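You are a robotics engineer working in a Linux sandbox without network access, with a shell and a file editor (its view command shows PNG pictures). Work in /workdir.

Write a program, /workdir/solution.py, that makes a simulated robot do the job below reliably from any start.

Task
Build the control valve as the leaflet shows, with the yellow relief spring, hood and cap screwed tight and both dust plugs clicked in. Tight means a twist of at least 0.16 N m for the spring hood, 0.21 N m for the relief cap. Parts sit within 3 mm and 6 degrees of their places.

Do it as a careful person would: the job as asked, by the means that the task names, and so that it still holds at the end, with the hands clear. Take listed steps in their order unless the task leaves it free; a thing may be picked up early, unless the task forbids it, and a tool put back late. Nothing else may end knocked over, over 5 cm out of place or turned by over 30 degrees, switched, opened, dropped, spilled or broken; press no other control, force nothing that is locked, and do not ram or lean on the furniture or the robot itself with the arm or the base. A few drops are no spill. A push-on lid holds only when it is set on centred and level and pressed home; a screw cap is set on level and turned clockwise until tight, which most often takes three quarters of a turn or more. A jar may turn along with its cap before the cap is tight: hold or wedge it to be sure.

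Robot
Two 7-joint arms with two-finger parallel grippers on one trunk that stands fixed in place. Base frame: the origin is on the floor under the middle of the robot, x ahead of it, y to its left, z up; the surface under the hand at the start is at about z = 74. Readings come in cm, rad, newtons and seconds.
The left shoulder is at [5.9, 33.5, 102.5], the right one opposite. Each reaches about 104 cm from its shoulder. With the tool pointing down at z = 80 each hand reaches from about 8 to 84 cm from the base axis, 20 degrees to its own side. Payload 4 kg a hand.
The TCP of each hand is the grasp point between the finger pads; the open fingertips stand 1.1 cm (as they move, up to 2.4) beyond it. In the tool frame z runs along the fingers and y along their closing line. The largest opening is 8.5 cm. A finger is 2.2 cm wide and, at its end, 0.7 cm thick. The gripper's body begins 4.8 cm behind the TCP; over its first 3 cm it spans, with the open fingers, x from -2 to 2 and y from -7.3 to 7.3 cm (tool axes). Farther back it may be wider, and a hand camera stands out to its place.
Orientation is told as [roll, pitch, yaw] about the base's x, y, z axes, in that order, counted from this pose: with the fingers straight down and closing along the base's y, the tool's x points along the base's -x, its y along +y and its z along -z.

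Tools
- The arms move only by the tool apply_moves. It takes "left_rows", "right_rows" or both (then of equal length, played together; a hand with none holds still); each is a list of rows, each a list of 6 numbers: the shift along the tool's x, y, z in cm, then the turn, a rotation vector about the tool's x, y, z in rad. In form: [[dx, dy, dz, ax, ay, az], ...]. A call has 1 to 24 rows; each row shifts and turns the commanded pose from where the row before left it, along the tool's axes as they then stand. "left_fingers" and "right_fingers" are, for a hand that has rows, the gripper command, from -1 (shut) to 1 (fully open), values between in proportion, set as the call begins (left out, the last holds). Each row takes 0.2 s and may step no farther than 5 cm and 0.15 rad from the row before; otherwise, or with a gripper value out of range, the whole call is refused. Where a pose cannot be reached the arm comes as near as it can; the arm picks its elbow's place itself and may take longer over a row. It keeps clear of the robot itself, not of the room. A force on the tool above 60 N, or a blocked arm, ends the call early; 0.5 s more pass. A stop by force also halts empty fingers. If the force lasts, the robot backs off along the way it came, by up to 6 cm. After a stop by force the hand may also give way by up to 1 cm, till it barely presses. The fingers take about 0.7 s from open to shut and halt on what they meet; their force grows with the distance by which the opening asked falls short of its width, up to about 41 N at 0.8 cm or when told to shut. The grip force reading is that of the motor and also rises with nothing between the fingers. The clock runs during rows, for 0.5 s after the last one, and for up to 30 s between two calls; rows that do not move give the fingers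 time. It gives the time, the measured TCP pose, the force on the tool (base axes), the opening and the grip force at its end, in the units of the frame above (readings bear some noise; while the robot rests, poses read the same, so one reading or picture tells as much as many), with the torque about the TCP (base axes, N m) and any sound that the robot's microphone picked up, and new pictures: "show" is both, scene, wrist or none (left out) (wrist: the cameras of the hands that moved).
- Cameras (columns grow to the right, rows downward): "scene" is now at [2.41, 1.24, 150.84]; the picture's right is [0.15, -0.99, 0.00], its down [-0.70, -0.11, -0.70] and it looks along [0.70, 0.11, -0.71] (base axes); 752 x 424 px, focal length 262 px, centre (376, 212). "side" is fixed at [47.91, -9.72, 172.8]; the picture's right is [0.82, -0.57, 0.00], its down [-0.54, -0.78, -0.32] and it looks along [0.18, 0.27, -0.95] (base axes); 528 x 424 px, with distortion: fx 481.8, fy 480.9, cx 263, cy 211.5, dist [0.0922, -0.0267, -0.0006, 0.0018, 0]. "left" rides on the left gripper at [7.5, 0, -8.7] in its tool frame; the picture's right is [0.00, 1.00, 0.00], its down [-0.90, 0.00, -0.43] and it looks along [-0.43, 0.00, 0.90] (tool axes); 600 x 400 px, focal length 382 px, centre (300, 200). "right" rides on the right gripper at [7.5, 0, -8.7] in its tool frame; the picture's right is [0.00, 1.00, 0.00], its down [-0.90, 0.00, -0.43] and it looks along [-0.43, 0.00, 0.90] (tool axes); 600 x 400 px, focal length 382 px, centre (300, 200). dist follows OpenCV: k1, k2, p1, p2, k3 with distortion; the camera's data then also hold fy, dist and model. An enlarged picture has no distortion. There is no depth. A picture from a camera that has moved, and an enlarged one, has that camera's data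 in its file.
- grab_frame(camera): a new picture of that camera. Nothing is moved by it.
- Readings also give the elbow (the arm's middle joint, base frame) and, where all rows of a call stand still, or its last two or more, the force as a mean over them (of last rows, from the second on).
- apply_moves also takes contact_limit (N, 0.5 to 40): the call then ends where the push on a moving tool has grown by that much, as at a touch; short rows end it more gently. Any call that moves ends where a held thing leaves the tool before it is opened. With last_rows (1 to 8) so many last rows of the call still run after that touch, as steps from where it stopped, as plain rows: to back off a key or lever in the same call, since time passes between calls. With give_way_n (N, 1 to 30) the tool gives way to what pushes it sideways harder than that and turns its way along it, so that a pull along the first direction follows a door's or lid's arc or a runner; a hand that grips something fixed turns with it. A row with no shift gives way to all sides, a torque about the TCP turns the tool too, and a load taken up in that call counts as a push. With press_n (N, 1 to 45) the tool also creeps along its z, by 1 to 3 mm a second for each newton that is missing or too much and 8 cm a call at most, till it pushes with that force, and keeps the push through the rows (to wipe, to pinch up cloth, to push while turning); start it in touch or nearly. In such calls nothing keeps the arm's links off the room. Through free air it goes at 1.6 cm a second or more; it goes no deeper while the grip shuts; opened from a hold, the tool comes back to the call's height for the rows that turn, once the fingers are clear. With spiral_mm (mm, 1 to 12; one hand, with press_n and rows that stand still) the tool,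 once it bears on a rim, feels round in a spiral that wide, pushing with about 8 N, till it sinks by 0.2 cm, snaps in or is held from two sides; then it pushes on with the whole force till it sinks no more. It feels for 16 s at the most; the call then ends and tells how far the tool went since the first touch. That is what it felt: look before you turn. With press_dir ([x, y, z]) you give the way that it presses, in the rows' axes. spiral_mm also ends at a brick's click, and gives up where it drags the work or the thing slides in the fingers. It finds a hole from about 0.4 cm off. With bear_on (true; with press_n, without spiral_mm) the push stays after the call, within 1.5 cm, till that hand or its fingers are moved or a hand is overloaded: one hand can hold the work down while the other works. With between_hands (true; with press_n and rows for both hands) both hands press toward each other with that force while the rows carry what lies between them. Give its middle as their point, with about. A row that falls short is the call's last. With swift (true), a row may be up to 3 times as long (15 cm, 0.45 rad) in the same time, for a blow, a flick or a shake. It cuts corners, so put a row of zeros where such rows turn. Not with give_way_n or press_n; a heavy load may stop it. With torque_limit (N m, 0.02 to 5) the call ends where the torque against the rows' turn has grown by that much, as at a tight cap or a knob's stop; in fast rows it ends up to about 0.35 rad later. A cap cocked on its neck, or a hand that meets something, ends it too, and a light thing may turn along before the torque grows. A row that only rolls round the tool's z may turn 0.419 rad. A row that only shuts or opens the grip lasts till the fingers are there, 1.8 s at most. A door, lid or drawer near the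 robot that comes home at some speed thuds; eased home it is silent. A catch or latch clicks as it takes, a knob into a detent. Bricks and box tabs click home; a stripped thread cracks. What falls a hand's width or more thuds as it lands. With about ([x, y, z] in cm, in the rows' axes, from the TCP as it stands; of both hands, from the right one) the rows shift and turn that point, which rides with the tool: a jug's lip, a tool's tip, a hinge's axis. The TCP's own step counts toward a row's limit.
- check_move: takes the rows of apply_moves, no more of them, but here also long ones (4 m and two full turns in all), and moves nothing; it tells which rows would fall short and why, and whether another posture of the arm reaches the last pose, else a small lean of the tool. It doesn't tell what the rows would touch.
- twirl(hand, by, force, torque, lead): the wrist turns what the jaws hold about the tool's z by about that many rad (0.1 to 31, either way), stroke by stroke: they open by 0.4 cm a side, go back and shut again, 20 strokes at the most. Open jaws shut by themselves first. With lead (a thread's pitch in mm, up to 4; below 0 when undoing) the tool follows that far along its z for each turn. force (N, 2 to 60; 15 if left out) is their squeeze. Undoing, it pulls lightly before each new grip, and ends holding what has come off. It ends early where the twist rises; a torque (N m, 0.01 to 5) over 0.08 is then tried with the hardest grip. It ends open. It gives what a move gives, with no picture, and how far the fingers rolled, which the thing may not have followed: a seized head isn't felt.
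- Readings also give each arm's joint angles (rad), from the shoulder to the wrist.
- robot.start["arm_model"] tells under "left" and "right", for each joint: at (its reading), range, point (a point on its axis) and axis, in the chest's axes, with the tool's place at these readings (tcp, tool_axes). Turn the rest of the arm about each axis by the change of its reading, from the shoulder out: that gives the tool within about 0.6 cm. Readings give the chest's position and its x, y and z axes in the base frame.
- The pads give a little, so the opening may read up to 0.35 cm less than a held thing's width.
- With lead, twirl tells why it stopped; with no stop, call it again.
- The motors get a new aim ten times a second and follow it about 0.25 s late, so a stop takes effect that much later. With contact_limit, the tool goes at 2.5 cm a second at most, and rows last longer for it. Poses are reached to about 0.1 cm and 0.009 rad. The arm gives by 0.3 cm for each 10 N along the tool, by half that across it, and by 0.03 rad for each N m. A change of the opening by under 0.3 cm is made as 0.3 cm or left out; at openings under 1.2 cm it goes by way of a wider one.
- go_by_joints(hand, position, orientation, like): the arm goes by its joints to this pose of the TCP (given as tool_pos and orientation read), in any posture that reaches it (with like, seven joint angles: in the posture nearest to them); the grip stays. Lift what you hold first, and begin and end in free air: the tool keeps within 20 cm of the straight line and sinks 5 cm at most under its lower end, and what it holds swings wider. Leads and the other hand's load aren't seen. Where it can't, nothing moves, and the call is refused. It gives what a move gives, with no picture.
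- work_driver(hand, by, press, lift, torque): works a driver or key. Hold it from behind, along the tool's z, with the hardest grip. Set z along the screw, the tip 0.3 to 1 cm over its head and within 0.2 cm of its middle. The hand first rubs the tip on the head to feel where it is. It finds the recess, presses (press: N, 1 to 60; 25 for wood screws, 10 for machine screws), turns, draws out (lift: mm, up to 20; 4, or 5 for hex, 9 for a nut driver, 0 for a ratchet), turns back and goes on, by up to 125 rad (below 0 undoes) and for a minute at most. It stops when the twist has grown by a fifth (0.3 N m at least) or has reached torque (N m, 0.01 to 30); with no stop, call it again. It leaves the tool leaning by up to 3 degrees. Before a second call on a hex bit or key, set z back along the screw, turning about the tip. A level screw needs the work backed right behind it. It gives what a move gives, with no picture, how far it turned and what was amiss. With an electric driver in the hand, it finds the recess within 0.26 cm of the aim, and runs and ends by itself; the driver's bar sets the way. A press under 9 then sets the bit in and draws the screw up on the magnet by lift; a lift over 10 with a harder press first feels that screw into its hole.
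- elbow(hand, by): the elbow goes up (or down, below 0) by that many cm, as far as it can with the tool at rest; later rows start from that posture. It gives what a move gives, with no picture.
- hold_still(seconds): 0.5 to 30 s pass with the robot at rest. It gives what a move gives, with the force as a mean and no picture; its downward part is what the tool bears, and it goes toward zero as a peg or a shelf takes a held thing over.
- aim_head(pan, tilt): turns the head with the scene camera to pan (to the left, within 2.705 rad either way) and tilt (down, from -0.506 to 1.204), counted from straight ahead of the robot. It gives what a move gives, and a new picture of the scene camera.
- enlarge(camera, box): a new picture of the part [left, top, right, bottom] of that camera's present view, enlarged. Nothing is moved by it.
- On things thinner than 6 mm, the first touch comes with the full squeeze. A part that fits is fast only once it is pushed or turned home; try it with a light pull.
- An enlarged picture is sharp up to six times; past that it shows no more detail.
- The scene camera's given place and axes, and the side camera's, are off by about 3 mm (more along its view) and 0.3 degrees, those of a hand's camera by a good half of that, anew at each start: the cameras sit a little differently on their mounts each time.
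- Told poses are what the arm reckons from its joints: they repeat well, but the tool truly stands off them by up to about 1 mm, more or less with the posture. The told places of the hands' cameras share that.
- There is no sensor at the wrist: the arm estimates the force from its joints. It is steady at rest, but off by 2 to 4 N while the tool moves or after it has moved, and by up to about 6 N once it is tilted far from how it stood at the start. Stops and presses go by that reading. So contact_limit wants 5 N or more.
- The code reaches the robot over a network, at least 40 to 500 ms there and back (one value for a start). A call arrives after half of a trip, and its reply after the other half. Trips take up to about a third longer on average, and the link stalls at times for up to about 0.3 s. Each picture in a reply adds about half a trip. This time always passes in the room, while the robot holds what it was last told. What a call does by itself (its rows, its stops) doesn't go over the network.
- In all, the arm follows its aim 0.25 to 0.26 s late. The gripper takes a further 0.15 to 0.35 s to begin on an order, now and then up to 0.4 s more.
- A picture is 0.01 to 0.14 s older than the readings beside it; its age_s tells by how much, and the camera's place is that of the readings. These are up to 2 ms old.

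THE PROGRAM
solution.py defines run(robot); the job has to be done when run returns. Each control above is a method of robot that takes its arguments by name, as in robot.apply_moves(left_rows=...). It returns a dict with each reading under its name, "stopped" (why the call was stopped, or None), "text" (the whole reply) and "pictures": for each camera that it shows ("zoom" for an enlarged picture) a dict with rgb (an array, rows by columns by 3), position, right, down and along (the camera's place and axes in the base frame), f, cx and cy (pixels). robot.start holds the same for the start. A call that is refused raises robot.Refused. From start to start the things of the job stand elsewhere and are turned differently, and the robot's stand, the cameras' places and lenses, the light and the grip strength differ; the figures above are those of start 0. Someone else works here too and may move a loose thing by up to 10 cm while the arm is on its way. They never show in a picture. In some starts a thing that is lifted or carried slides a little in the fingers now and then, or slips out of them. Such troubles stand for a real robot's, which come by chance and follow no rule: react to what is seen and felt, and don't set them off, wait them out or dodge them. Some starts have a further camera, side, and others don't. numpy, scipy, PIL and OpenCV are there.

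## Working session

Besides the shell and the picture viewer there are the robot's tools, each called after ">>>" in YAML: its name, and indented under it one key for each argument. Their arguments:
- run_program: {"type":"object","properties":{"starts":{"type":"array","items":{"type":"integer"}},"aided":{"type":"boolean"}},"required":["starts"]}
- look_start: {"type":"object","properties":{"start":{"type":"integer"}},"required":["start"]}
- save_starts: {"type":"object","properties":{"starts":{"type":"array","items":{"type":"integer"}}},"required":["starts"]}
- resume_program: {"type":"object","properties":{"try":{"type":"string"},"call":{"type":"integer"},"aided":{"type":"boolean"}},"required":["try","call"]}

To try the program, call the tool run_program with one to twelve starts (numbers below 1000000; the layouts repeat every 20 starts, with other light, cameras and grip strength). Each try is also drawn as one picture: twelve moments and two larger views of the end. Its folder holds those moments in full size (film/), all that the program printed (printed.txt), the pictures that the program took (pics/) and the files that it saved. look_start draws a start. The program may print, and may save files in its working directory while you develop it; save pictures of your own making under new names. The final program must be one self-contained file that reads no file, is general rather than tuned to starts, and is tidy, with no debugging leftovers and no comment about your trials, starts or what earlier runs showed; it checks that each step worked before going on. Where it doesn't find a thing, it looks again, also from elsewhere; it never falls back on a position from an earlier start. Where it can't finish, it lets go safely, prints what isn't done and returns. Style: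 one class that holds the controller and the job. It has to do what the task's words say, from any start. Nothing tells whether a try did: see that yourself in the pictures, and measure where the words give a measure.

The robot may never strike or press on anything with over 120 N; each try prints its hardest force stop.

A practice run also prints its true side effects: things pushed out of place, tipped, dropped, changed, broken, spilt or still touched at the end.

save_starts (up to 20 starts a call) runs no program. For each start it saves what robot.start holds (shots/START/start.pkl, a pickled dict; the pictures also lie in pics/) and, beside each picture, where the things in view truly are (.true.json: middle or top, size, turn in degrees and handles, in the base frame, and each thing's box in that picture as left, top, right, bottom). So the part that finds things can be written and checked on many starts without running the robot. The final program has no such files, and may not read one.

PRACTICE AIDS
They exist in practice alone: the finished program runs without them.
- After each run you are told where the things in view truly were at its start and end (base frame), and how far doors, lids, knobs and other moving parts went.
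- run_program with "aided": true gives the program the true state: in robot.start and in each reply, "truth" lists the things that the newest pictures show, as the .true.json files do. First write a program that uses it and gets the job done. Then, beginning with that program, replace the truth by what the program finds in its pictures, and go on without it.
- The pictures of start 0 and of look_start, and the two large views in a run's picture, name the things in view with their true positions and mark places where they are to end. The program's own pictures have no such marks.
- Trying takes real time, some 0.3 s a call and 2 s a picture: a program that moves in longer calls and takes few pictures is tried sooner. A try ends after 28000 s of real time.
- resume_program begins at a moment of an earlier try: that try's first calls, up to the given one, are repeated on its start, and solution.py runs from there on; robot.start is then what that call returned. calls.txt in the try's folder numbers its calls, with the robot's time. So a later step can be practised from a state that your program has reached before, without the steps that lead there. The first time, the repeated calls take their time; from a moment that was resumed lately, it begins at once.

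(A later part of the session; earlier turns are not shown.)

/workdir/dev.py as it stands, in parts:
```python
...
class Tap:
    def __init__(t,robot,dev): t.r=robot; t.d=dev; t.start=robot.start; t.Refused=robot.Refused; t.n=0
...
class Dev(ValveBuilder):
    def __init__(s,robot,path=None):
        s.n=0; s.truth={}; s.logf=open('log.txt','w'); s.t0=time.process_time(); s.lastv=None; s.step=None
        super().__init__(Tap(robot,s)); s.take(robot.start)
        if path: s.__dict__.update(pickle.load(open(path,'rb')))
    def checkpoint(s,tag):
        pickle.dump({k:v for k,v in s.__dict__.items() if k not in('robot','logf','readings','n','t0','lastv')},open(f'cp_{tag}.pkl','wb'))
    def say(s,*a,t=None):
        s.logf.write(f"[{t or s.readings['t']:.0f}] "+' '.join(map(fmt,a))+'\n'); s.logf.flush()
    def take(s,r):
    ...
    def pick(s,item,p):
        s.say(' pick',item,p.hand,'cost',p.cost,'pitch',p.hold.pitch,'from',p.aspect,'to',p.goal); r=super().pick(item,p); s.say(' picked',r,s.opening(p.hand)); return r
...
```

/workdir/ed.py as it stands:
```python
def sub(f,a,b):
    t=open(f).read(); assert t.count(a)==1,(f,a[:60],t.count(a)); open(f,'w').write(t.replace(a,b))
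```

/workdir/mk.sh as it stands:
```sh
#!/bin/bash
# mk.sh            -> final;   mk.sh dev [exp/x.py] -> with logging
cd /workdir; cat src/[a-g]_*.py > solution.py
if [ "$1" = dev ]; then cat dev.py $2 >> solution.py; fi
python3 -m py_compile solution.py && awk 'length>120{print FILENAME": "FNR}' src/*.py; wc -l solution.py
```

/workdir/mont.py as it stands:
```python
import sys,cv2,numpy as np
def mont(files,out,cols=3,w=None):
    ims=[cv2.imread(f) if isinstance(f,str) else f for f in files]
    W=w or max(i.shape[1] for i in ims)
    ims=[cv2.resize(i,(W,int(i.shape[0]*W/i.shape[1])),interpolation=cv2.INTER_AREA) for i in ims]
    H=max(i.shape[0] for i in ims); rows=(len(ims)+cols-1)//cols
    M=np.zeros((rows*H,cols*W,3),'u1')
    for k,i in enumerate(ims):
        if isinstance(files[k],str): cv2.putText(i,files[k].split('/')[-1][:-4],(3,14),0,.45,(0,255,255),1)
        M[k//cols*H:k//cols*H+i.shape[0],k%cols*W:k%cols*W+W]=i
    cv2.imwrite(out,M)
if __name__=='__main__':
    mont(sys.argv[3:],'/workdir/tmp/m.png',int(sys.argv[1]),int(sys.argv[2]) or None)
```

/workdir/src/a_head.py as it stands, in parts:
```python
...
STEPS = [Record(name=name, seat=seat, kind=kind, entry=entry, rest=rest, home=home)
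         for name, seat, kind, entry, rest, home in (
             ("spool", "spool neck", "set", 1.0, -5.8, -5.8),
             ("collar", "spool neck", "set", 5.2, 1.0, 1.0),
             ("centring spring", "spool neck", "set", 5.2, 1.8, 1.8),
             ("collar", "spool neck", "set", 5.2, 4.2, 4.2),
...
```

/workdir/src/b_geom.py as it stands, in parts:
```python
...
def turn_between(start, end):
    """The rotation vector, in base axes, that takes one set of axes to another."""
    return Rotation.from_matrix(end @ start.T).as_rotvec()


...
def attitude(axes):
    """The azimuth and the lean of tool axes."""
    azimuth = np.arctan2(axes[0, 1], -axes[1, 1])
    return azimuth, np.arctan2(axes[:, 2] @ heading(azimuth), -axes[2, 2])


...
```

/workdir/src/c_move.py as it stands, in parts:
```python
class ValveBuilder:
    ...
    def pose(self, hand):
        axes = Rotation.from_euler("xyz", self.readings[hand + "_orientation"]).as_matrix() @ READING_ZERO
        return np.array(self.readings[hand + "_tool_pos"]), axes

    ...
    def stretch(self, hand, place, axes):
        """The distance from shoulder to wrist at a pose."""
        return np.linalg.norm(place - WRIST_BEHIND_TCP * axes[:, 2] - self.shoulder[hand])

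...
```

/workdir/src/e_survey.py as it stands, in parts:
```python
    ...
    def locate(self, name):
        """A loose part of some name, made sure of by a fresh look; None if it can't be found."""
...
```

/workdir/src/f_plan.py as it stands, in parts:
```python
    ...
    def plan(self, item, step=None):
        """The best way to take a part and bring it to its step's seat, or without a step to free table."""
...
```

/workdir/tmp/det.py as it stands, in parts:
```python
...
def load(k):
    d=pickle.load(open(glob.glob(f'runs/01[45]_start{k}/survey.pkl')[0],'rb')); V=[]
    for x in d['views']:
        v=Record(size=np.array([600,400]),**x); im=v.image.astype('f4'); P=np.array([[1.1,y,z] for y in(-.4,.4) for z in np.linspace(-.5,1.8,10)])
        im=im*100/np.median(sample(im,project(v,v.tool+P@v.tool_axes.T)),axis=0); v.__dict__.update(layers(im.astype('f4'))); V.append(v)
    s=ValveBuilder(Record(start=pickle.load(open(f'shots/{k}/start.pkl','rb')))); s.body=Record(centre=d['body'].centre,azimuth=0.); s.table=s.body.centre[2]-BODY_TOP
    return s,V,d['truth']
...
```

```bash
cd /workdir; cut -c1-190 runs/016_start0/log.txt | grep -v "^\[[0-9]*\]    rest" | head -130
```

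```text
[10] calib left True [0.14,-0.26,0.02] [1.03,1.06,1.08]
[19] calib right True [-0.03,-0.07,-0.18] [0.92,0.93,0.94]
[24]    body v4 0.97 [0.42,0.03,0.07] [70.94,9.98,81.47]
[24]    body v4 0.98 [-0.0,0.0,0.01] [70.94,9.98,81.47]
[24] SURVEY None
[72]   find hood <hood [69.19,40.98,76.47] a0 t0> E[0.01,0.02,-0.07] t0 ((0.60 0.12)) 2s
[72]   find red plug <red plug [63.44,38.48,76.47] a0 t0> E[0.16,0.02,-0.12] t0 ((0.77 0.36)) 0s
[72]   find blue plug <blue plug [67.19,-21.27,76.47] a0 t0> E[-0.09,0.27,-0.12] t0 ((0.72 0.10)) 0s
[72]   find collar <collar [65.69,33.23,76.47] a0 t0> E[0.11,0.17,-0.07] t0 ((0.51 0.50)) 0s
[72]   find collar <collar [67.94,28.23,76.47] a0 t0> E[0.06,0.07,-0.07] t0 ((0.50 0.36)) 0s
[72]   find washer <washer [71.19,-11.02,77.27] a0 t0> E[-0.09,0.22,-0.12] t0 ((0.69 0.10) (0.47 0.09)) 1s
[72]   find centring spring <centring spring [72.19,36.23,76.47] a0 t0> E[0.01,-0.03,-0.02] t0 ((0.59 0.56)) 0s
[72]   find yellow spring <yellow spring [73.69,-23.77,76.47] a0 t0> E[-0.09,0.17,-0.03] t0 ((0.59 0.28)) 0s
[72]   find green spring <green spring [75.69,-18.52,76.47] a0 t0> E[-0.09,0.02,-0.03] t0 ((0.64 0.01)) 0s
[83]   find cap <cap [69.1,-16.03,76.47] a39 t0> E[0.04,0.13,-0.12] t0 ((0.42 0.28)) 2s
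[90]   find spool <spool [74.27,31.14,74.57] a0 t0> E[0.13,-0.03,-0.07] t0 ((0.39 0.24) (0.32 0.22)) 2s
[93]   find poppet <poppet [84.75,16.81,74.07] a0 t0> E[0.15,0.02,-0.07] t0 ((0.23 0.10)) 1s
[93]   boards ([72.15,-16.88,-0.38] [68.78,34.75,0.41]) leaflet [99.97,-1.49,-0.13,10.0,4.67]
[93] == STEP 0 spool call 56 cpu 12
[96]  pick <spool [74.26,31.14,74.57] a0 t0> left cost 0.01 pitch 0.33 from <spool [74.26,31.14,74.57] a0 t0> to <spool [70.94,13.16,75.67] a-15 t0>
[110]  picked True 0.99
[113]    body v29 0.98 [0.02,-0.03,0.0] [70.96,9.95,81.47]
[115]    held v30 spool 0.88 [0.02,-0.0,-0.12] -0.21 model E[0.0,0.03,-0.06] t0 fit E[0.01,0.03,0.05] t0
[125]  lowered spool True [0.05,0.05,-5.81] [-1.4,2.6,0.9]
[129]    body v31 0.93 [-0.04,0.05,0.0] [70.92,10.0,81.47]
[129]  sighted v31 spool -0.02 q 0.73 E[0.01,0.08,-0.07] t0
[129] == STEP 1 collar call 78 cpu 14
[132]  pick <collar [65.63,33.31,76.47] a0 t0> left cost 11.17 pitch 0.33 from <collar [65.63,33.31,76.47] a60 t0> to <collar [70.96,13.13,82.47] a-15 t0>
[153]  picked False 3.48
[156] SURVEY collar
[204]   find hood <hood [69.21,40.95,76.47] a0 t0> E[-0.01,0.05,-0.07] t0 ((0.59 0.11)) 2s
[204]   find red plug <red plug [63.46,38.45,76.47] a0 t0> E[0.14,0.05,-0.12] t0 ((0.77 0.40)) 0s
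[204]   find blue plug <blue plug [67.21,-21.05,76.47] a0 t0> E[-0.11,0.05,-0.12] t0 ((0.69 0.13)) 0s
[204]   find collar <collar [67.96,28.45,76.47] a0 t0> E[0.04,-0.15,-0.07] t0 ((0.52 0.48) (0.22 0.22)) 4s
[204]   find collar <collar [64.46,35.45,76.47] a0 t0> E[0.14,0.15,-0.07] t0 ((0.48 0.29) (0.22 0.18)) 4s
[204]   find washer <washer [71.21,-10.8,77.27] a0 t0> E[-0.11,0.0,-0.12] t0 ((0.68 0.11) (0.47 0.08)) 1s
[204]   find centring spring <centring spring [72.21,36.2,76.47] a0 t0> E[-0.01,0.0,-0.02] t0 ((0.62 0.55)) 0s
[204]   find yellow spring <yellow spring [73.71,-23.8,76.47] a0 t0> E[-0.11,0.2,-0.03] t0 ((0.56 0.23)) 0s
[204]   find green spring <green spring [75.71,-18.55,76.47] a0 t0> E[-0.11,0.05,-0.03] t0 ((0.64 0.01)) 0s
[222]   find cap <cap [69.12,-16.04,76.47] a39 t0> E[0.01,0.14,-0.12] t0 ((0.40 0.27)) 2s
[231]   find poppet <poppet [84.74,16.79,74.07] a0 t0> E[0.16,0.05,-0.07] t0 ((0.21 0.09)) 1s
[231]   boards ([72.16,-16.88,-0.38] [68.9,34.74,0.41]) leaflet [99.99,-1.43,-0.14,10.0,4.54]
[234]  pick <collar [67.82,28.29,76.47] a0 t0> left cost 10.60 pitch 0.25 from <collar [67.82,28.29,76.47] a-7 t0> to <collar [70.96,13.13,82.47] a-15 t0>
[253]  picked True 2.29
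[256]    body v58 0.98 [0.05,0.04,0.0] [71.01,9.99,81.47]
[258]    held v59 collar 0.92 [-0.22,-0.0,-0.41] 2.08 model E[-0.05,0.01,-0.11] t0 fit E[0.15,0.01,0.31] t0
[268]  lowered collar True [-0.07,0.05,0.9] [-4.2,0.6,1.9]
[273]    body v60 0.91 [-0.13,0.06,0.0] [70.88,10.04,81.47]
[273]  sighted v60 collar -0.07 q 0.91 E[-0.02,0.03,-0.07] t0
[273] == STEP 2 centring spring call 163 cpu 33
[277]  pick <centring spring [72.07,36.14,76.47] a0 t0> left cost 11.03 pitch 0.50 from <centring spring [72.07,36.14,76.47] a68 t0> to <centring spring [71.01,13.17,83.27] a0 t0>
[297]  picked True 1.68
[301]    body v64 0.98 [-0.04,-0.02,0.0] [70.98,9.97,81.47]
[308]  lowered centring spring True [0.01,-0.03,1.8] [-1.7,0.2,2.6]
[312]    body v65 0.90 [-0.05,0.06,0.0] [70.93,10.02,81.47]
[312]  sighted v65 centring spring 0.00 q 0.85 E[0.04,-0.04,-0.02] t0
[312] == STEP 3 collar call 185 cpu 34
[314]  pick <collar [64.5,35.53,76.47] a0 t0> left cost 10.03 pitch 0.33 from <collar [64.5,35.53,76.47] a105 t0> to <collar [70.98,13.15,85.67] a-15 t0>
[336]  picked False 3.48
[342]  pick <collar [64.55,35.94,76.47] a0 t0> left cost 10.98 pitch 0.50 from <collar [64.55,35.94,76.47] a112 t0> to <collar [70.98,13.15,85.67] a-15 t0>
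[363]  picked True 2.29
[370]    body v72 0.97 [0.01,-0.02,0.0] [70.98,9.95,81.47]
[373]    held v73 collar 0.95 [-0.07,-0.0,-0.08] 0.42 model E[-0.05,0.02,-0.03] t0 fit E[0.01,0.02,0.05] t0
[376]  lowered collar True [0.04,-0.0,4.15] [-1.9,-1.9,1.8]
[380]    body v74 0.93 [-0.05,0.05,0.0] [70.93,9.99,81.47]
[380]  sighted v74 collar -0.08 q 0.95 E[-0.01,0.08,-0.07] t0
[380] == STEP 4 hood call 226 cpu 36
[383]  pick <hood [69.23,41.33,76.47] a0 t0> left cost 0.43 pitch 0.33 from <hood [69.23,41.33,76.47] a7 t0> to <hood [70.98,13.13,82.07] a-15 t0>
[392]     ! stopped in row 8 (left hand): the force on the tool changed by as much as was asked; the c
[393]     ! stopped in row 5 (left hand): the force on the tool changed by as much as was asked; the c
[393]  picked False 4.93
[396]  pick <hood [69.34,41.41,76.47] a0 t0> left cost 0.43 pitch 0.33 from <hood [69.34,41.41,76.47] a7 t0> to <hood [70.98,13.13,82.07] a-15 t0>
[413]  picked True 3.65
[416]    body v81 0.98 [0.0,0.01,0.0] [70.99,9.96,81.47]
[419]    held v82 hood 0.89 [-0.07,-0.0,-0.25] -0.69 model E[0.0,0.08,-0.11] t0 fit E[0.1,0.08,0.14] t0
[436]     ! stopped in row 2 (left hand): it sank and bears again, or is held from two sides
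[436]    press 9 [0.0,0.0,-0.01] tip 3.64
[436]  lowered hood True [0.07,0.01,0.64] [-0.8,-2.1,0.8]
[465]  wind hood 2.50 149.45 False [-3.8,3.6,4.8]
[469]     ! stopped in row 7 (left hand): the force on the tool changed by as much as was asked; the c
[469]    held v83 hood 0.82 [0.18,-0.0,-0.27] -1.40 model E[0.14,0.1,-0.19] t0 fit E[0.02,0.1,0.09] t0
[472]     ! stopped in row 9 (left hand): the arm was blocked
[475]     ! stopped in row 7 (left hand): the arm was blocked
[478]     ! stopped in row 7 (left hand): the arm was blocked
[480]     ! stopped in row 7 (left hand): the arm was blocked
[482]     ! stopped in row 3 (left hand): the force on the tool changed by as much as was asked; the c
[499]    press 9 [0.01,0.0,-0.01] tip 3.71
[499]  lowered hood True [-0.11,0.08,0.7] [3.4,0.1,6.8]
[527]  wind hood 2.50 149.83 False [0.6,-0.1,3.0]
[530]     ! stopped in row 9 (left hand): the force on the tool changed by as much as was asked; the c
[768]     ! stopped in row 12 (left hand): the torque grew by the amount asked
[774]     ! stopped in row 3 (left hand): the torque grew by the amount asked
[779]     ! stopped in row 3 (left hand): the torque grew by the amount asked
[779]  wind hood 32.67 1227.57 True [-3.3,-0.3,0.6]
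[784]    body v84 0.96 [-0.07,0.05,0.0] [70.92,10.01,81.47]
[784]  sighted v84 hood -0.03 q 0.95 E[-0.01,0.06,-0.07] t0
[784] == STEP 5 poppet call 381 cpu 39
[786]  pick <poppet [84.71,16.8,74.07] a0 t0> left cost 4.87 pitch 0.50 from <poppet [84.71,16.8,74.07] a-15 t0> to <poppet [70.99,6.78,80.27] a22 t0>
[802]  picked True 0.61
[805]    body v88 0.97 [-0.03,-0.05,0.0] [70.96,9.91,81.47]
[812]  lowered poppet True [-0.02,0.02,-1.18] [-2.1,0.2,2.0]
[817]    body v89 0.95 [-0.03,0.04,0.0] [70.93,9.95,81.47]
[817]  sighted v89 poppet 0.10 q 0.82 E[0.01,0.08,-0.07] t0
[817] == STEP 6 yellow spring call 400 cpu 40
[823]  pick <yellow spring [73.57,-23.76,76.47] a0 t0> right cost 9.13 pitch 0.33 from <yellow spring [73.57,-23.76,76.47] a0 t0> to <yellow spring [70.96,6.73,81.77] a38 t0>
[839]  picked True 1.07
[842]    body v93 1.00 [0.1,-0.02,0.0] [71.07,9.89,81.47]
[851]  lowered yellow spring True [-0.01,0.06,0.29] [1.8,-1.0,0.6]
[855]    body v94 0.94 [-0.08,-0.05,0.0] [70.99,9.84,81.47]
[855]  sighted v94 yellow spring -0.15 q 0.96 E[-0.01,0.11,-0.13] t0
[855] == STEP 7 washer call 422 cpu 41
[858]  pick <washer [71.12,-10.92,77.27] a0 t0> right cost 11.17 pitch 0.33 from <washer [71.12,-10.92,77.27] a68 t0> to <washer [71.07,6.71,81.92] a45 t0>
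[874]  picked True 3.07
[877]    body v98 0.98 [0.01,-0.02,0.0] [71.08,9.88,81.47]
[884]  lowered washer True [0.01,0.11,0.46] [2.3,3.0,0.9]
[889]    body v99 0.94 [-0.08,0.03,0.0] [70.99,9.9,81.47]
[889]  sighted v99 washer 0.10 q 0.99 E[-0.01,0.13,-0.12] t0
[889] == STEP 8 cap call 442 cpu 43
[895]  pick <cap [69.04,-16.09,76.47] a38 t0> right cost 1.32 pitch 0.50 from <cap [69.04,-16.09,76.47] a38 t0> to <cap [71.08,6.7,82.37] a53 t0>
[914]  picked True 2.87
[917]    body v103 0.95 [0.0,-0.0,0.0] [71.08,9.88,81.47]
[920]    held v104 cap 0.85 [0.18,-0.0,-0.04] -0.10 model E[0.14,0.03,-0.03] t0 fit E[-0.03,0.03,0.0] t0
[932]     ! stopped in row 2 (right hand): it sank and bears again, or is held from two sides
[932]    press 9 [-0.15,0.02,-0.34] tip 2.06
[932]  lowered cap True [-0.08,-0.0,0.88] [1.2,-0.8,-0.2]
[959]  wind cap 2.50 149.86 False [-2.7,-2.1,5.5]
[965]     ! stopped in row 10 (right hand): the arm was blocked
[965]    held v105 cap 0.89 [0.18,0.0,0.28] -2.23 model E[0.1,0.07,0.24] t0 fit E[-0.02,0.07,-0.04] t0
[970]     ! stopped in row 5 (right hand): the arm was blocked
[974]     ! stopped in row 5 (right hand): the arm was blocked
```

```bash
cd /workdir && sed -n '/STEP 3/,$p' runs/016_start2/log.txt | cut -c1-200 | head -70
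```

```text
[387] == STEP 3 collar call 223 cpu 45
[389]    rest v81 <collar [62.32,25.0,77.46] a98 t90> 0.89 [0.02,0.01,0.0] E[-0.37,0.02,0.14] t90
[389]  pick <collar [62.32,25.0,77.46] a98 t90> right cost 29.23 pitch -0.67 from <collar [62.2,25.8,77.46] a98 t-90> to <collar [56.01,-0.17,73.91] a-53 t0>
[401]    rest v83 <collar [62.03,25.06,77.46] a97 t90> 0.79 [-0.29,0.06,0.0] E[0.03,0.08,0.14] t90
[412]  picked False 3.48
[418]    rest v84 <collar [62.34,24.98,77.46] a98 t90> 0.87 [0.32,-0.08,0.0] E[-0.4,0.06,0.14] t90
[418]  pick <collar [62.34,24.98,77.46] a98 t90> right cost 29.24 pitch -0.67 from <collar [62.23,25.77,77.46] a98 t-90> to <collar [56.01,-0.17,73.91] a-53 t0>
[428]    rest v86 <collar [62.05,25.08,77.46] a98 t90> 0.81 [-0.3,0.09,0.0] E[0.02,0.09,0.14] t90
[438]  picked False 3.48
[445]    rest v87 <collar [62.31,25.0,77.46] a98 t90> 0.84 [0.26,-0.07,0.0] E[-0.37,0.05,0.14] t90
[445]  pick <collar [62.31,25.0,77.46] a98 t90> right cost 29.22 pitch -0.67 from <collar [62.2,25.8,77.46] a98 t-90> to <collar [56.01,-0.17,73.91] a-53 t0>
[455]    rest v89 <collar [62.02,25.08,77.46] a97 t90> 0.83 [-0.29,0.08,0.0] E[0.01,0.08,0.14] t90
[466]  picked False 3.48
[473]    rest v90 <collar [62.33,24.97,77.46] a98 t90> 0.87 [0.31,-0.11,0.0] E[-0.39,0.08,0.14] t90
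[473]  pick <collar [62.33,24.97,77.46] a98 t90> right cost 29.22 pitch -0.67 from <collar [62.23,25.77,77.46] a98 t-90> to <collar [56.01,-0.17,73.91] a-53 t0>
[483]    rest v92 <collar [62.03,25.07,77.46] a97 t90> 0.86 [-0.3,0.1,0.0] E[0.02,0.09,0.14] t90
[494]  picked False 3.48
[501]    rest v93 <collar [62.32,25.0,77.46] a98 t90> 0.86 [0.29,-0.08,0.0] E[-0.38,0.06,0.14] t90
[501]  pick <collar [62.32,25.0,77.46] a98 t90> right cost 29.22 pitch -0.67 from <collar [62.22,25.79,77.46] a98 t-90> to <collar [56.01,-0.17,73.91] a-53 t0>
[511]    rest v95 <collar [62.04,25.06,77.46] a97 t90> 0.81 [-0.28,0.07,0.0] E[0.04,0.09,0.14] t90
[522]  picked False 3.48
[530]    rest v96 <collar [62.28,24.98,77.46] a98 t90> 0.83 [0.25,-0.08,0.0] E[-0.34,0.09,0.14] t90
[530]  pick <collar [62.28,24.98,77.46] a98 t90> right cost 29.23 pitch -0.67 from <collar [62.18,25.77,77.46] a98 t-90> to <collar [56.01,-0.17,73.91] a-53 t0>
[540]    rest v98 <collar [62.03,25.09,77.46] a97 t90> 0.84 [-0.25,0.11,0.0] E[0.01,0.08,0.14] t90
[551]  picked False 3.48
[559]    rest v99 <collar [62.29,25.01,77.46] a98 t90> 0.85 [0.26,-0.08,0.0] E[-0.35,0.05,0.14] t90
[559]  pick <collar [62.29,25.01,77.46] a98 t90> right cost 29.23 pitch -0.67 from <collar [62.18,25.8,77.46] a98 t-90> to <collar [56.01,-0.17,73.91] a-53 t0>
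[570]    rest v101 <collar [62.01,25.06,77.46] a97 t90> 0.89 [-0.28,0.04,0.0] E[0.04,0.07,0.14] t90
[580]  picked False 3.48
[587]    rest v102 <collar [62.32,24.97,77.46] a97 t90> 0.87 [0.31,-0.08,0.0] E[-0.38,0.09,0.14] t90
[587]  pick <collar [62.32,24.97,77.46] a97 t90> right cost 29.22 pitch -0.67 from <collar [62.22,25.77,77.46] a97 t-90> to <collar [56.01,-0.17,73.91] a-53 t0>
[597]    rest v104 <collar [62.08,25.07,77.46] a98 t90> 0.83 [-0.24,0.1,0.0] E[0.02,0.12,0.14] t90
[608]  picked False 3.48
[615]    rest v105 <collar [62.31,24.98,77.46] a98 t90> 0.86 [0.23,-0.09,0.0] E[-0.37,0.08,0.14] t90
[615]  pick <collar [62.31,24.98,77.46] a98 t90> right cost 29.22 pitch -0.67 from <collar [62.2,25.78,77.46] a98 t-90> to <collar [56.01,-0.17,73.91] a-53 t0>
[625]    rest v107 <collar [62.02,25.13,77.46] a97 t90> 0.86 [-0.29,0.14,0.0] E[-0.03,0.07,0.14] t90
[636]  picked False 3.48
[644]    rest v108 <collar [62.3,24.95,77.46] a98 t90> 0.84 [0.28,-0.18,0.0] E[-0.37,0.11,0.14] t90
[644]  pick <collar [62.3,24.95,77.46] a98 t90> right cost 29.23 pitch -0.67 from <collar [62.2,25.74,77.46] a98 t-90> to <collar [56.01,-0.17,73.91] a-53 t0>
[654]    rest v110 <collar [62.02,25.06,77.46] a97 t90> 0.86 [-0.28,0.11,0.0] E[0.04,0.08,0.14] t90
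[665]  picked False 3.48
[665] FAILED collar
[670] END 3
```

```bash
cd /workdir && grep -n '"collar"\|"washer"\|"hood"' core_old.py | head -5; grep -v "   rest\|  find" runs/016_start0/log.txt | sed -n '/STEP 8/,$p' | cut -c1-150 | sed -n '11,40p'; sed -n '/STEP 0/q;p' runs/016_start2/log.txt | cut -c1-170 | tail -14;  sed -n '/STEP 1/,/STEP 3/p' runs/016_start2/log.txt | grep -v "  find [^c]" | cut -c1-170
```

```text
48:    "collar": Record(profile=[(1.15, 0), (1.15, 0.8)], bore=[(0.54, 0.8), (0.54, 0)], take=0.42, width=2.3),
50:    "hood": Record(profile=[(1.85, 0), (1.85, 5.68), (1.73, 5.8)], bore=[], take=3.3, width=3.7),
54:    "washer": Record(profile=[(1.53, 0), (1.53, 0.3)], bore=[(1.18, 0.3), (1.18, 0)], take=-0.1, width=3.06),
62:    ("spool", "spool", 1.0, -5.8, 0), ("collar", "spool", 5.2, 1.0, 0), ("centring spring", "spool", 5.2, 1.8, 0),
63:    ("collar", "spool", 5.2, 4.2, 0), ("hood", "spool", 5.2, 0.0, 0.16),
[965]    held v105 cap 0.89 [0.18,0.0,0.28] -2.23 model E[0.1,0.07,0.24] t0 fit E[-0.02,0.07,-0.04] t0
[970]     ! stopped in row 5 (right hand): the arm was blocked
[974]     ! stopped in row 5 (right hand): the arm was blocked
[992]    press 9 [-0.05,-0.02,-0.1] tip 1.68
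[992]  lowered cap True [0.02,0.14,0.77] [7.5,4.1,4.7]
[1023]  wind cap 2.50 149.84 False [-4.3,-0.4,4.7]
[1028]     ! stopped in row 10 (right hand): the force on the tool changed by as much as was asked; the
[1028]    held v106 cap 0.91 [0.25,0.0,0.23] -2.42 model E[0.15,0.06,0.15] t0 fit E[-0.03,0.06,-0.08] t0
[1033]     ! stopped in row 5 (right hand): the arm was blocked
[1037]     ! stopped in row 5 (right hand): the arm was blocked
[1038]     ! stopped in row 3 (right hand): the force on the tool changed by as much as was asked; the 
[1043]     ! stopped in row 2 (right hand): it sank and bears again, or is held from two sides
[1043]    press 9 [-0.03,-0.03,-0.02] tip 1.90
[1043]  lowered cap True [-0.4,-0.44,1.19] [1.4,-0.4,-0.4]
[1071]  wind cap 2.50 149.98 False [-4.1,-2.8,5.4]
[1076]     ! stopped in row 10 (right hand): the arm was blocked
[1076]  SET DOWN cap
[1078]     ! stopped in row 6 (right hand): the held thing left the tool
[1080] SURVEY cap
[1195]   boards ([68.88,34.85,0.41] [72.29,-16.91,-0.38]) leaflet [100.14,-1.35,-0.11,10.0,5.66]
[1195] SURVEY cap
[1330]   boards ([68.89,34.86,0.41] [72.27,-16.9,-0.38]) leaflet [100.14,-1.45,-0.11,10.0,5.78]
[1330] SURVEY cap
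[1466]   boards ([68.88,34.85,0.41] [72.24,-16.89,-0.38]) leaflet [99.99,-1.32,-0.13,10.0,5.67]
[1466] SURVEY cap
[1599]   boards ([68.9,34.85,0.41] [72.29,-16.91,-0.38]) leaflet [100.14,-1.35,-0.11,10.0,5.66]
[1599] FAILED cap
[1618] END 8
[92]   find spool <spool [70.67,25.26,74.41] a0 t0> E[0.05,-0.15,0.09] t0 ((0.34 0.15) (0.35 0.20)) 2s
[96]    rest v25 <poppet [77.8,5.79,73.91] a0 t0> 0.87 [0.05,-0.04,0.0] E[0.03,-0.08,0.09] t0
[96]   find poppet <poppet [77.8,5.79,73.91] a0 t0> E[0.03,-0.08,0.09] t0 ((0.20 0.10)) 1s
[96]   boards ([69.5,-27.66,0.22] [64.5,27.69,0.62]) leaflet [96.74,0.47,-0.23,10.0,16.8]
[98]    rest v26 <poppet [77.8,5.8,73.91] a0 t0> 0.84 [0.01,0.02,0.0] E[0.03,-0.1,0.09] t0
[98]  pick <poppet [77.8,5.8,73.91] a0 t0> left cost 1.66 pitch 0.33 from <poppet [77.8,5.8,73.91] a0 t0> to <poppet [55.99,0.07,73.91] a-38 t0>
[104]    rest v28 <poppet [77.8,5.74,73.91] a0 t0> 0.84 [-0.01,-0.06,0.0] E[0.0,-0.04,0.09] t0
[110]   TRUTH MOVED relief poppet [77.8,5.7,76.1] -> [77.8,5.7,78.4] tilt 0
[112]  picked True 0.61
[112]  SET DOWN poppet
[112]   TRUTH MOVED relief poppet [77.8,5.7,78.4] -> [56.0,0.1,78.6] tilt 0
[116]   TRUTH MOVED relief poppet [56.0,0.1,78.6] -> [55.9,0.0,77.3] tilt 0
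[118]   TRUTH MOVED relief poppet [55.9,0.0,77.3] -> [56.0,0.1,76.1] tilt 0
[122]     ! stopped in row 17 (left hand): the force on the tool changed by as much as was asked; the 
[159] == STEP 1 collar call 92 cpu 15
[162]    rest v35 <collar [61.76,25.64,76.31] a0 t0> 0.97 [0.01,0.07,0.0] E[0.05,-0.03,0.09] t0
[162]  pick <collar [61.76,25.64,76.31] a0 t0> left cost 11.07 pitch 0.33 from <collar [61.76,25.64,76.31] a7 t0> to <collar [71.0,3.23,82.31] a-22 t0>
[170]    rest v37 <collar [61.76,25.64,76.31] a0 t0> 0.00 [0.0,0.0,0.0] E[0.04,-0.05,0.09] t0
[170]  picked False 3.48
[173]    rest v38 <collar [61.74,25.64,76.31] a0 t0> 0.94 [-0.02,0.0,0.0] E[0.07,-0.04,0.09] t0
[173]  pick <collar [61.74,25.64,76.31] a0 t0> left cost 11.12 pitch 0.33 from <collar [61.74,25.64,76.31] a7 t0> to <collar [71.0,3.23,82.31] a-22 t0>
[180]    rest v40 <collar [61.83,25.66,76.31] a0 t0> 0.88 [0.1,0.01,0.0] E[-0.04,-0.05,0.09] t0
[192]  picked False 3.48
[196]    rest v41 <collar [61.83,25.66,76.31] a0 t0> 0.18 [0.0,0.0,0.0] E[0.08,-0.15,0.79] t90
[196] SURVEY collar
[245]   find collar <collar [65.0,21.05,76.31] a0 t0> E[-0.1,0.05,0.09] t0 ((0.61 0.33) (0.36 0.24)) 3s
[261]    rest v60 <collar [62.0,25.3,76.31] a0 t0> 0.25 [0.0,0.0,0.0] E[-0.12,0.18,0.79] t90
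[263]    rest v61 <collar [62.26,24.98,77.46] a97 t90> 0.86 [0.27,0.08,0.0] E[-0.32,0.08,0.04] t90
[263]   find collar <collar [62.26,24.98,77.46] a97 t90> E[-0.32,0.08,0.04] t90 ((0.33 0.21) (0.36 0.21)) 4s
[263]   find centring spring <centring spring [67.5,29.55,76.31] a0 t0> E[-0.0,0.05,0.14] t0 ((0.56 0.13)) 0s
[272]    rest v62 <cap [66.24,-28.64,76.31] a13 t0> 0.89 [-0.01,0.05,0.0] E[-0.14,0.05,0.04] t0
[272]   find cap <cap [66.24,-28.64,76.31] a13 t0> E[-0.14,0.05,0.04] t0 ((0.28 0.19)) 2s
[274]    rest v63 <poppet [56.0,0.05,73.91] a0 t0> 0.00 [0.0,0.0,0.0] E[0.02,0.04,0.09] t0
[277]    rest v64 <poppet [56.0,-0.2,73.91] a0 t0> 0.00 [0.0,0.0,0.0] E[0.1,0.28,0.09] t0
[278]    rest v65 <poppet [56.25,0.05,73.91] a0 t0> 0.00 [0.0,0.0,0.0] E[-0.21,0.13,0.09] t0
[280]    rest v66 <poppet [67.25,-11.2,74.91] a0 t0> 0.04 [0.0,0.0,0.0] E[-8.36,13.57,-0.91] t0
[295]    rest v67 <poppet [90.59,20.22,74.66] a270 t96> 0.54 [0.47,-0.67,0.0] E[-31.35,-23.22,1.66] t0
[295]   boards ([69.51,-27.68,0.22] [64.67,27.61,0.62]) leaflet [96.75,0.73,-0.22,10.0,17.04]
[298]    rest v68 <collar [65.26,20.94,76.31] a0 t0> 0.89 [0.26,-0.12,0.0] E[-0.39,0.09,0.09] t0
[298]  pick <collar [65.26,20.94,76.31] a0 t0> left cost 10.62 pitch 0.25 from <collar [65.26,20.94,76.31] a-22 t0> to <collar [71.0,3.23,82.31] a-22 t0>
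[304]    rest v69 <collar [65.26,20.94,76.31] a0 t0> 0.23 [0.0,0.0,0.0] E[-0.4,0.02,0.09] t0
[304]  picked False 3.48
[308]    rest v70 <collar [65.27,20.94,76.31] a0 t0> 0.93 [0.01,0.0,0.0] E[-0.4,0.08,0.09] t0
[308]  pick <collar [65.27,20.94,76.31] a0 t0> left cost 10.62 pitch 0.25 from <collar [65.27,20.94,76.31] a-22 t0> to <collar [71.0,3.23,82.31] a-22 t0>
[314]    rest v72 <collar [65.0,21.04,76.31] a0 t0> 0.92 [-0.28,0.1,0.0] E[-0.11,0.02,0.09] t0
[326]  picked True 2.28
[329]    body v73 0.97 [0.02,-0.21,0.0] [71.02,-0.16,81.31]
[332]    held v74 collar 0.93 [-0.02,0.0,0.02] 1.00 model E[-0.04,0.07,-0.05] t0 fit E[-0.02,0.07,-0.07] t0
[338]  lowered collar True [-0.01,0.05,1.11] [-2.2,3.0,4.7]
[342]    body v75 0.70 [0.3,-0.13,0.0] [71.32,-0.29,81.31]
[342]  sighted v75 collar 0.10 q 0.92 E[-0.09,0.16,0.09] t0
[342] == STEP 2 centring spring call 200 cpu 43
[345]    rest v76 <centring spring [67.93,29.57,76.31] a0 t0> 0.97 [-0.02,-0.01,0.0] E[-0.43,-0.02,0.14] t0
[345]  pick <centring spring [67.93,29.57,76.31] a0 t0> left cost 11.17 pitch 0.25 from <centring spring [67.93,29.57,76.31] a-45 t0> to <centring spring [71.02,3.02,83.1
[352]    rest v78 <centring spring [67.51,29.66,76.31] a0 t0> 0.93 [-0.42,0.09,0.0] E[0.04,-0.05,0.14] t0
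[365]  picked True 1.67
[368]    body v79 0.97 [-0.01,-0.01,0.0] [71.01,-0.17,81.31]
[374]     ! stopped in row 6 (left hand): the force on the tool changed by as much as was asked; the c
[382]     ! stopped in row 2 (left hand): it sank and bears again, or is held from two sides
[382]    press 11 [-0.16,0.17,-3.32] tip 2.42
[382]  lowered centring spring True [-0.08,0.16,1.88] [-0.3,0.2,3.6]
[387]    body v80 0.74 [0.3,-0.26,0.0] [71.31,-0.44,81.31]
[387]  sighted v80 centring spring 0.08 q 0.84 E[-0.18,0.13,0.14] t0
[387] == STEP 3 collar call 223 cpu 45
```

```bash
cd /workdir && sed -n '/STEP 1 /,/SURVEY/p;/STEP 3 /,/body/p;/STEP 4 /,/body/p' runs/016_start0/log.txt | cut -c1-170; ls runs/016_start0 | head -5; ls runs/016_start0/film; sed -n 78,96p runs/016_start0/calls.txt | cut -c1-220
```

```text
[129] == STEP 1 collar call 78 cpu 14
[132]    rest v32 <collar [65.63,33.31,76.47] a0 t0> 0.93 [-0.06,0.08,0.0] E[0.17,0.1,-0.07] t0
[132]  pick <collar [65.63,33.31,76.47] a0 t0> left cost 11.17 pitch 0.33 from <collar [65.63,33.31,76.47] a60 t0> to <collar [70.96,13.13,82.47] a-15 t0>
[140]    rest v34 <collar [65.83,33.37,76.47] a0 t0> 0.71 [0.2,0.06,0.0] E[0.02,0.04,-0.07] t0
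[153]  picked False 3.48
[156]    rest v35 <collar [65.83,33.37,76.47] a0 t0> 0.00 [0.0,0.0,0.0] E[-0.02,0.04,-0.07] t0
[156] SURVEY collar
[312] == STEP 3 collar call 185 cpu 34
[314]    rest v66 <collar [64.5,35.53,76.47] a0 t0> 0.93 [0.01,-0.03,0.0] E[0.09,0.08,-0.07] t0
[314]  pick <collar [64.5,35.53,76.47] a0 t0> left cost 10.03 pitch 0.33 from <collar [64.5,35.53,76.47] a105 t0> to <collar [70.98,13.15,85.67] a-15 t0>
[323]    rest v68 <collar [64.61,35.53,76.47] a0 t0> 0.75 [0.11,-0.0,0.0] E[0.08,-0.0,-0.07] t0
[336]  picked False 3.48
[342]    rest v69 <collar [64.55,35.94,76.47] a0 t0> 0.91 [-0.06,0.42,0.0] E[0.16,0.03,-0.07] t0
[342]  pick <collar [64.55,35.94,76.47] a0 t0> left cost 10.98 pitch 0.50 from <collar [64.55,35.94,76.47] a112 t0> to <collar [70.98,13.15,85.67] a-15 t0>
[351]    rest v71 <collar [64.68,35.98,76.47] a0 t0> 0.90 [0.13,0.04,0.0] E[0.01,-0.02,-0.07] t0
[363]  picked True 2.29
[370]    body v72 0.97 [0.01,-0.02,0.0] [70.98,9.95,81.47]
[380] == STEP 4 hood call 226 cpu 36
[383]    rest v75 <hood [69.23,41.33,76.47] a0 t0> 0.89 [0.17,0.37,0.0] E[0.17,0.06,-0.07] t0
[383]  pick <hood [69.23,41.33,76.47] a0 t0> left cost 0.43 pitch 0.33 from <hood [69.23,41.33,76.47] a7 t0> to <hood [70.98,13.13,82.07] a-15 t0>
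[388]    rest v77 <hood [69.38,41.33,76.47] a0 t0> 0.77 [0.15,0.0,0.0] E[0.03,0.06,-0.07] t0
[392]     ! stopped in row 8 (left hand): the force on the tool changed by as much as was asked; the c
[393]     ! stopped in row 5 (left hand): the force on the tool changed by as much as was asked; the c
[393]  picked False 4.93
[396]    rest v78 <hood [69.34,41.41,76.47] a0 t0> 0.93 [-0.04,0.07,0.0] E[0.07,0.08,-0.07] t0
[396]  pick <hood [69.34,41.41,76.47] a0 t0> left cost 0.43 pitch 0.33 from <hood [69.34,41.41,76.47] a7 t0> to <hood [70.98,13.13,82.07] a-15 t0>
[401]    rest v80 <hood [69.5,41.43,76.47] a0 t0> 0.61 [0.16,0.03,0.0] E[-0.09,0.08,-0.07] t0
[413]  picked True 3.65
[416]    body v81 0.98 [0.0,0.01,0.0] [70.99,9.96,81.47]
calls.txt
cp_0.pkl
cp_1.pkl
cp_2.pkl
cp_3.pkl
00_0s.png
01_56s.png
02_102s.png
03_167s.png
04_247s.png
05_383s.png
06_533s.png
07_778s.png
08_912s.png
09_1135s.png
10_1326s.png
11_1618s.png
78 129.0 s enlarge
79 132.3 s apply_moves
80 132.5 s enlarge
81 132.8 s grab_frame
82 134.9 s apply_moves
83 140.1 s apply_moves
84 140.3 s enlarge
85 141.4 s apply_moves
86 143.0 s apply_moves
87 144.3 s apply_moves
88 145.8 s apply_moves
89 147.2 s apply_moves
90 148.8 s apply_moves
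91 150.2 s apply_moves
92 152.6 s apply_moves
93 155.9 s apply_moves
94 156.0 s enlarge
95 157.4 s apply_moves
96 160.5 s apply_moves
```

```bash
cd /workdir && A=runs/016_start0; B=runs/016_start2; python3 mont.py 3 500 $A/v034.jpg $A/v035.jpg $A/v077.jpg $B/v037.jpg $B/v063.jpg $B/v067.jpg $B/v069.jpg $B/v073.jpg $B/v075.jpg; ls $B/pics | head -8; ls $B/pics | wc -l
```

```text
000_left.json
000_left.png
000_right.json
000_right.png
000_scene.json
000_scene.png
000_side.json
000_side.png
228
```

View /workdir/tmp/m.png

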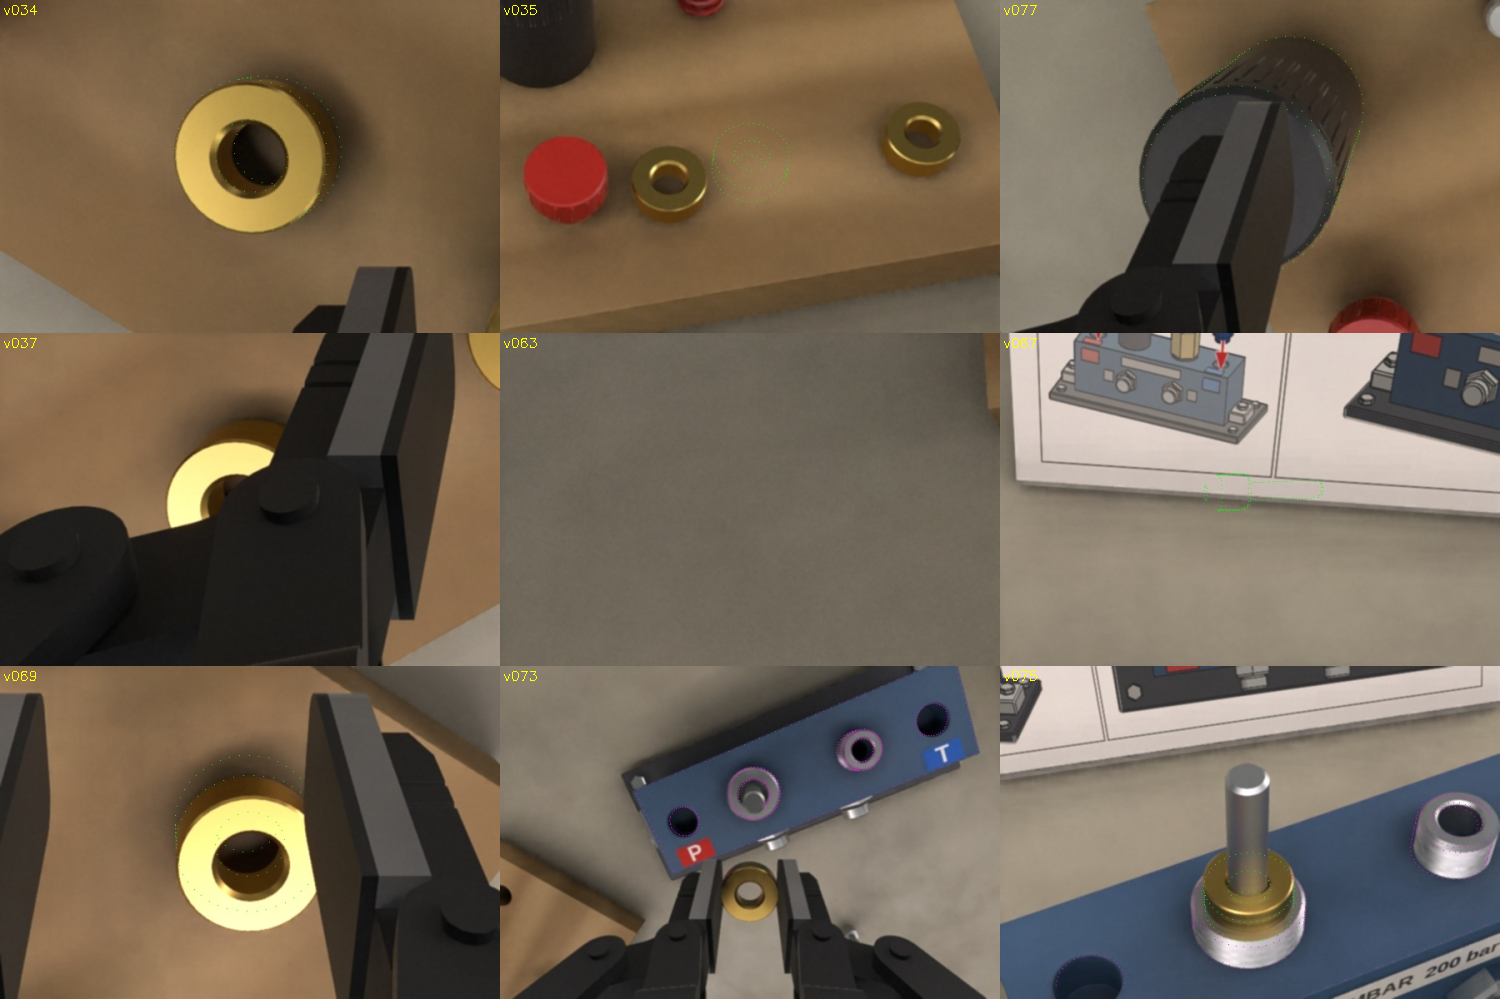

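```bash
cd /workdir && cat > exp/f1.py <<'E'
def run(robot):
    s=Dev(robot,'/workdir/runs/016_start2/cp_1.pkl')
    of=s.follow
    def follow(h,poses,**k):
        r=of(h,poses,**k); p,R=s.pose(h)
        if poses: s.say('  f',h,poses[-1][0],np.degrees(attitude(poses[-1][1])).round(),'off',p-poses[-1][0],np.degrees(turn_between(poses[-1][1],R)),'str',s.stretch(h,*poses[-1]),np.array(s.readings[h+'_joint angles']),[l[:200] for l in s.readings['text'].split('\n') if not l.startswith(('t:','left_','right_','chest','head'))])
        return r
    s.follow=follow; s.step=STEPS[1]
    it=s.locate('collar'); p=s.plan(it,STEPS[1]); s.pick(it,p)
E
./mk.sh dev exp/f1.py
```

```text
1388 solution.py
```

>>> resume_program:
  try: "016_start2"
  call: 92
  aided: true

```text
start 2: the program crashed; ended at 159 s after 0 calls; force stops 0; side effects: none; picture: runs/017_start2/film.png
truly, at the start (base frame, cm): valve spool middle [70.7, 25.1, 80.0], turned -55.0 degrees; spring collar middle [65.0, 21.1, 76.8], turned -55.0 degrees; centring spring middle [67.5, 29.6, 77.6], turned -55.0 degrees; spring collar middle [61.8, 25.6, 76.8], turned -55.0 degrees; relief poppet middle [77.8, 5.7, 76.1], turned 153.0 degrees; yellow relief spring middle [74.2, -32.4, 77.9], turned -77.0 degrees; copper washer middle [64.9, -23.2, 77.3], turned -77.0 degrees; spring hood middle [63.6, 33.7, 79.3], turned -55.0 degrees; relief cap middle [66.1, -28.6, 78.2], turned -77.0 degrees; red dust plug middle [58.5, 30.2, 77.3], turned -55.0 degrees; blue dust plug middle [67.4, -33.9, 77.3], turned -77.0 degrees; spool parts board middle [64.4, 27.4, 75.8], turned -55.0 degrees; relief parts board middle [69.3, -27.9, 75.9], turned -77.0 degrees; green relief spring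 middle [73.0, -27.0, 77.9], turned -77.0 degrees
truly, at the end (base frame, cm): valve spool middle [71.0, 3.2, 81.1], turned -71.0 degrees; spring collar middle [64.9, 21.1, 76.8], turned -55.0 degrees; centring spring middle [67.5, 29.6, 77.6], turned -55.0 degrees; spring collar middle [61.8, 25.6, 76.8], turned -55.0 degrees; relief poppet middle [56.0, 0.1, 76.1], turned 116.0 degrees; yellow relief spring middle [74.2, -32.4, 77.9], turned -77.0 degrees; copper washer middle [64.9, -23.2, 77.3], turned -77.0 degrees; spring hood middle [63.6, 33.8, 79.3], turned -55.0 degrees; relief cap middle [66.1, -28.6, 78.2], turned -77.0 degrees; red dust plug middle [58.5, 30.2, 77.3], turned -55.0 degrees; blue dust plug middle [67.4, -33.9, 77.3], turned -77.0 degrees; spool parts board middle [64.4, 27.4, 75.8], turned -55.0 degrees; leaflet middle [96.5, 4.2, 87.3], turned -103.0 degrees; relief parts board middle [69.3, -27.9, 75.9], turned -77.0 degrees; green relief spring middle [73.0, -27.0, 77.9], turned -77.0 degrees
Traceback (most recent call last):
  File "solution.py", line 1381, in run
    s=Dev(robot,'/workdir/runs/016_start2/cp_1.pkl')
  File "solution.py", line 1305, in __init__
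    super().__init__(Tap(robot,s)); s.take(robot.start)
    ~~~~~~~~~~~~~~~~^^^^^^^^^^^^^^
  File "solution.py", line 492, in __init__
    picture = robot.start["pictures"][hand]
              ~~~~~~~~~~~~~~~~~~~~~~~^^^^^^
KeyError: 'left'
```

```bash
cd /workdir && python3 - <<'E'
from ed import sub
sub('dev.py','''        super().__init__(Tap(robot,s)); s.take(robot.start)
        if path: s.__dict__.update(pickle.load(open(path,'rb')))
''','''        if path: s.robot=Tap(robot,s); s.readings=pickle.load(open(path,'rb')).pop('rd',{}); s.readings.update(robot.start); s.__dict__.update(pickle.load(open(path,'rb')))
        else: super().__init__(Tap(robot,s)); s.take(robot.start)
''')
sub('dev.py',"pickle.dump({k:v for","pickle.dump({'rd':{k:v for k,v in s.readings.items() if k not in('pictures','truth')}}|{k:v for")
E
sed -i 's/^    of=s.follow/    s.call("hold_still",seconds=.5); of=s.follow/' exp/f1.py; ./mk.sh dev exp/f1.py
```

```text
1388 solution.py
```

>>> resume_program:
  try: "016_start2"
  call: 92
  aided: true

```text
start 2: the program ran to its end; ended at 170 s after 7 calls; force stops 0; side effects: none; picture: runs/018_start2/film.png
truly, at the start (base frame, cm): valve spool middle [70.7, 25.1, 80.0], turned -55.0 degrees; spring collar middle [65.0, 21.1, 76.8], turned -55.0 degrees; centring spring middle [67.5, 29.6, 77.6], turned -55.0 degrees; spring collar middle [61.8, 25.6, 76.8], turned -55.0 degrees; relief poppet middle [77.8, 5.7, 76.1], turned 153.0 degrees; yellow relief spring middle [74.2, -32.4, 77.9], turned -77.0 degrees; copper washer middle [64.9, -23.2, 77.3], turned -77.0 degrees; spring hood middle [63.6, 33.7, 79.3], turned -55.0 degrees; relief cap middle [66.1, -28.6, 78.2], turned -77.0 degrees; red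 dust plug middle [58.5, 30.2, 77.3], turned -55.0 degrees; blue dust plug middle [67.4, -33.9, 77.3], turned -77.0 degrees; spool parts board middle [64.4, 27.4, 75.8], turned -55.0 degrees; relief parts board middle [69.3, -27.9, 75.9], turned -77.0 degrees; green relief spring middle [73.0, -27.0, 77.9], turned -77.0 degrees
truly, at the end (base frame, cm): valve spool middle [71.0, 3.2, 81.1], turned -71.0 degrees; spring collar middle [64.9, 21.1, 76.8], turned -55.0 degrees; centring spring middle [67.5, 29.6, 77.6], turned -55.0 degrees; spring collar middle [61.8, 25.6, 76.8], turned -55.0 degrees; relief poppet middle [56.0, 0.1, 76.1], turned 116.0 degrees; yellow relief spring middle [74.2, -32.4, 77.9], turned -77.0 degrees; copper washer middle [64.9, -23.2, 77.3], turned -77.0 degrees; spring hood middle [63.6, 33.8, 79.3], turned -55.0 degrees; relief cap middle [66.1, -28.6, 78.2], turned -77.0 degrees; red dust plug middle [58.5, 30.2, 77.3], turned -55.0 degrees; blue dust plug middle [67.4, -33.9, 77.3], turned -77.0 degrees; spool parts board middle [64.4, 27.4, 75.8], turned -55.0 degrees; leaflet middle [96.5, 4.2, 87.3], turned -103.0 degrees; relief parts board middle [69.3, -27.9, 75.9], turned -77.0 degrees; green relief spring middle [73.0, -27.0, 77.9], turned -77.0 degrees
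```

```bash
cd /workdir && cut -c1-420 runs/018_start2/log.txt
```

```text
[163]   f left [43.85,28.12,90.81] [-8.0,57.0] off [7.45,-8.43,0.1] [1.04,5.81,-6.75] str 13.20 [0.31,0.41,0.0,2.53,-0.05,-0.7,0.01] (left hand out of reach, approached as far as the arm can: row 6 (row 6: joint 4 at its end (1 is at the shoulder); short by 1.0 cm and 0.017 rad) left joints allow a turn about the tool's z of: [3.142, -4.712])
[163]    rest v1 <collar [61.77,25.65,76.31] a0 t0> 0.96 [0.02,0.08,0.0] E[0.04,-0.04,0.09] t0
[163]  pick <collar [61.77,25.65,76.31] a0 t0> left cost 11.01 pitch 0.33 from <collar [61.77,25.65,76.31] a7 t0> to <collar [71.0,3.23,82.31] a-22 t0>
[170]   f left [61.44,25.61,81.22] [8.0,19.0] off [3.31,-4.99,-0.73] [0.57,3.11,-3.41] str 47.14 [0.51,0.81,0.42,1.58,-0.38,0.56,-0.02] (left joints allow a turn about the tool's z of: [4.189, -3.665])
[170]    rest v3 <collar [61.77,25.65,76.31] a0 t0> 0.00 [0.0,0.0,0.0] E[0.03,-0.05,0.09] t0
[170]  picked False 3.48
```

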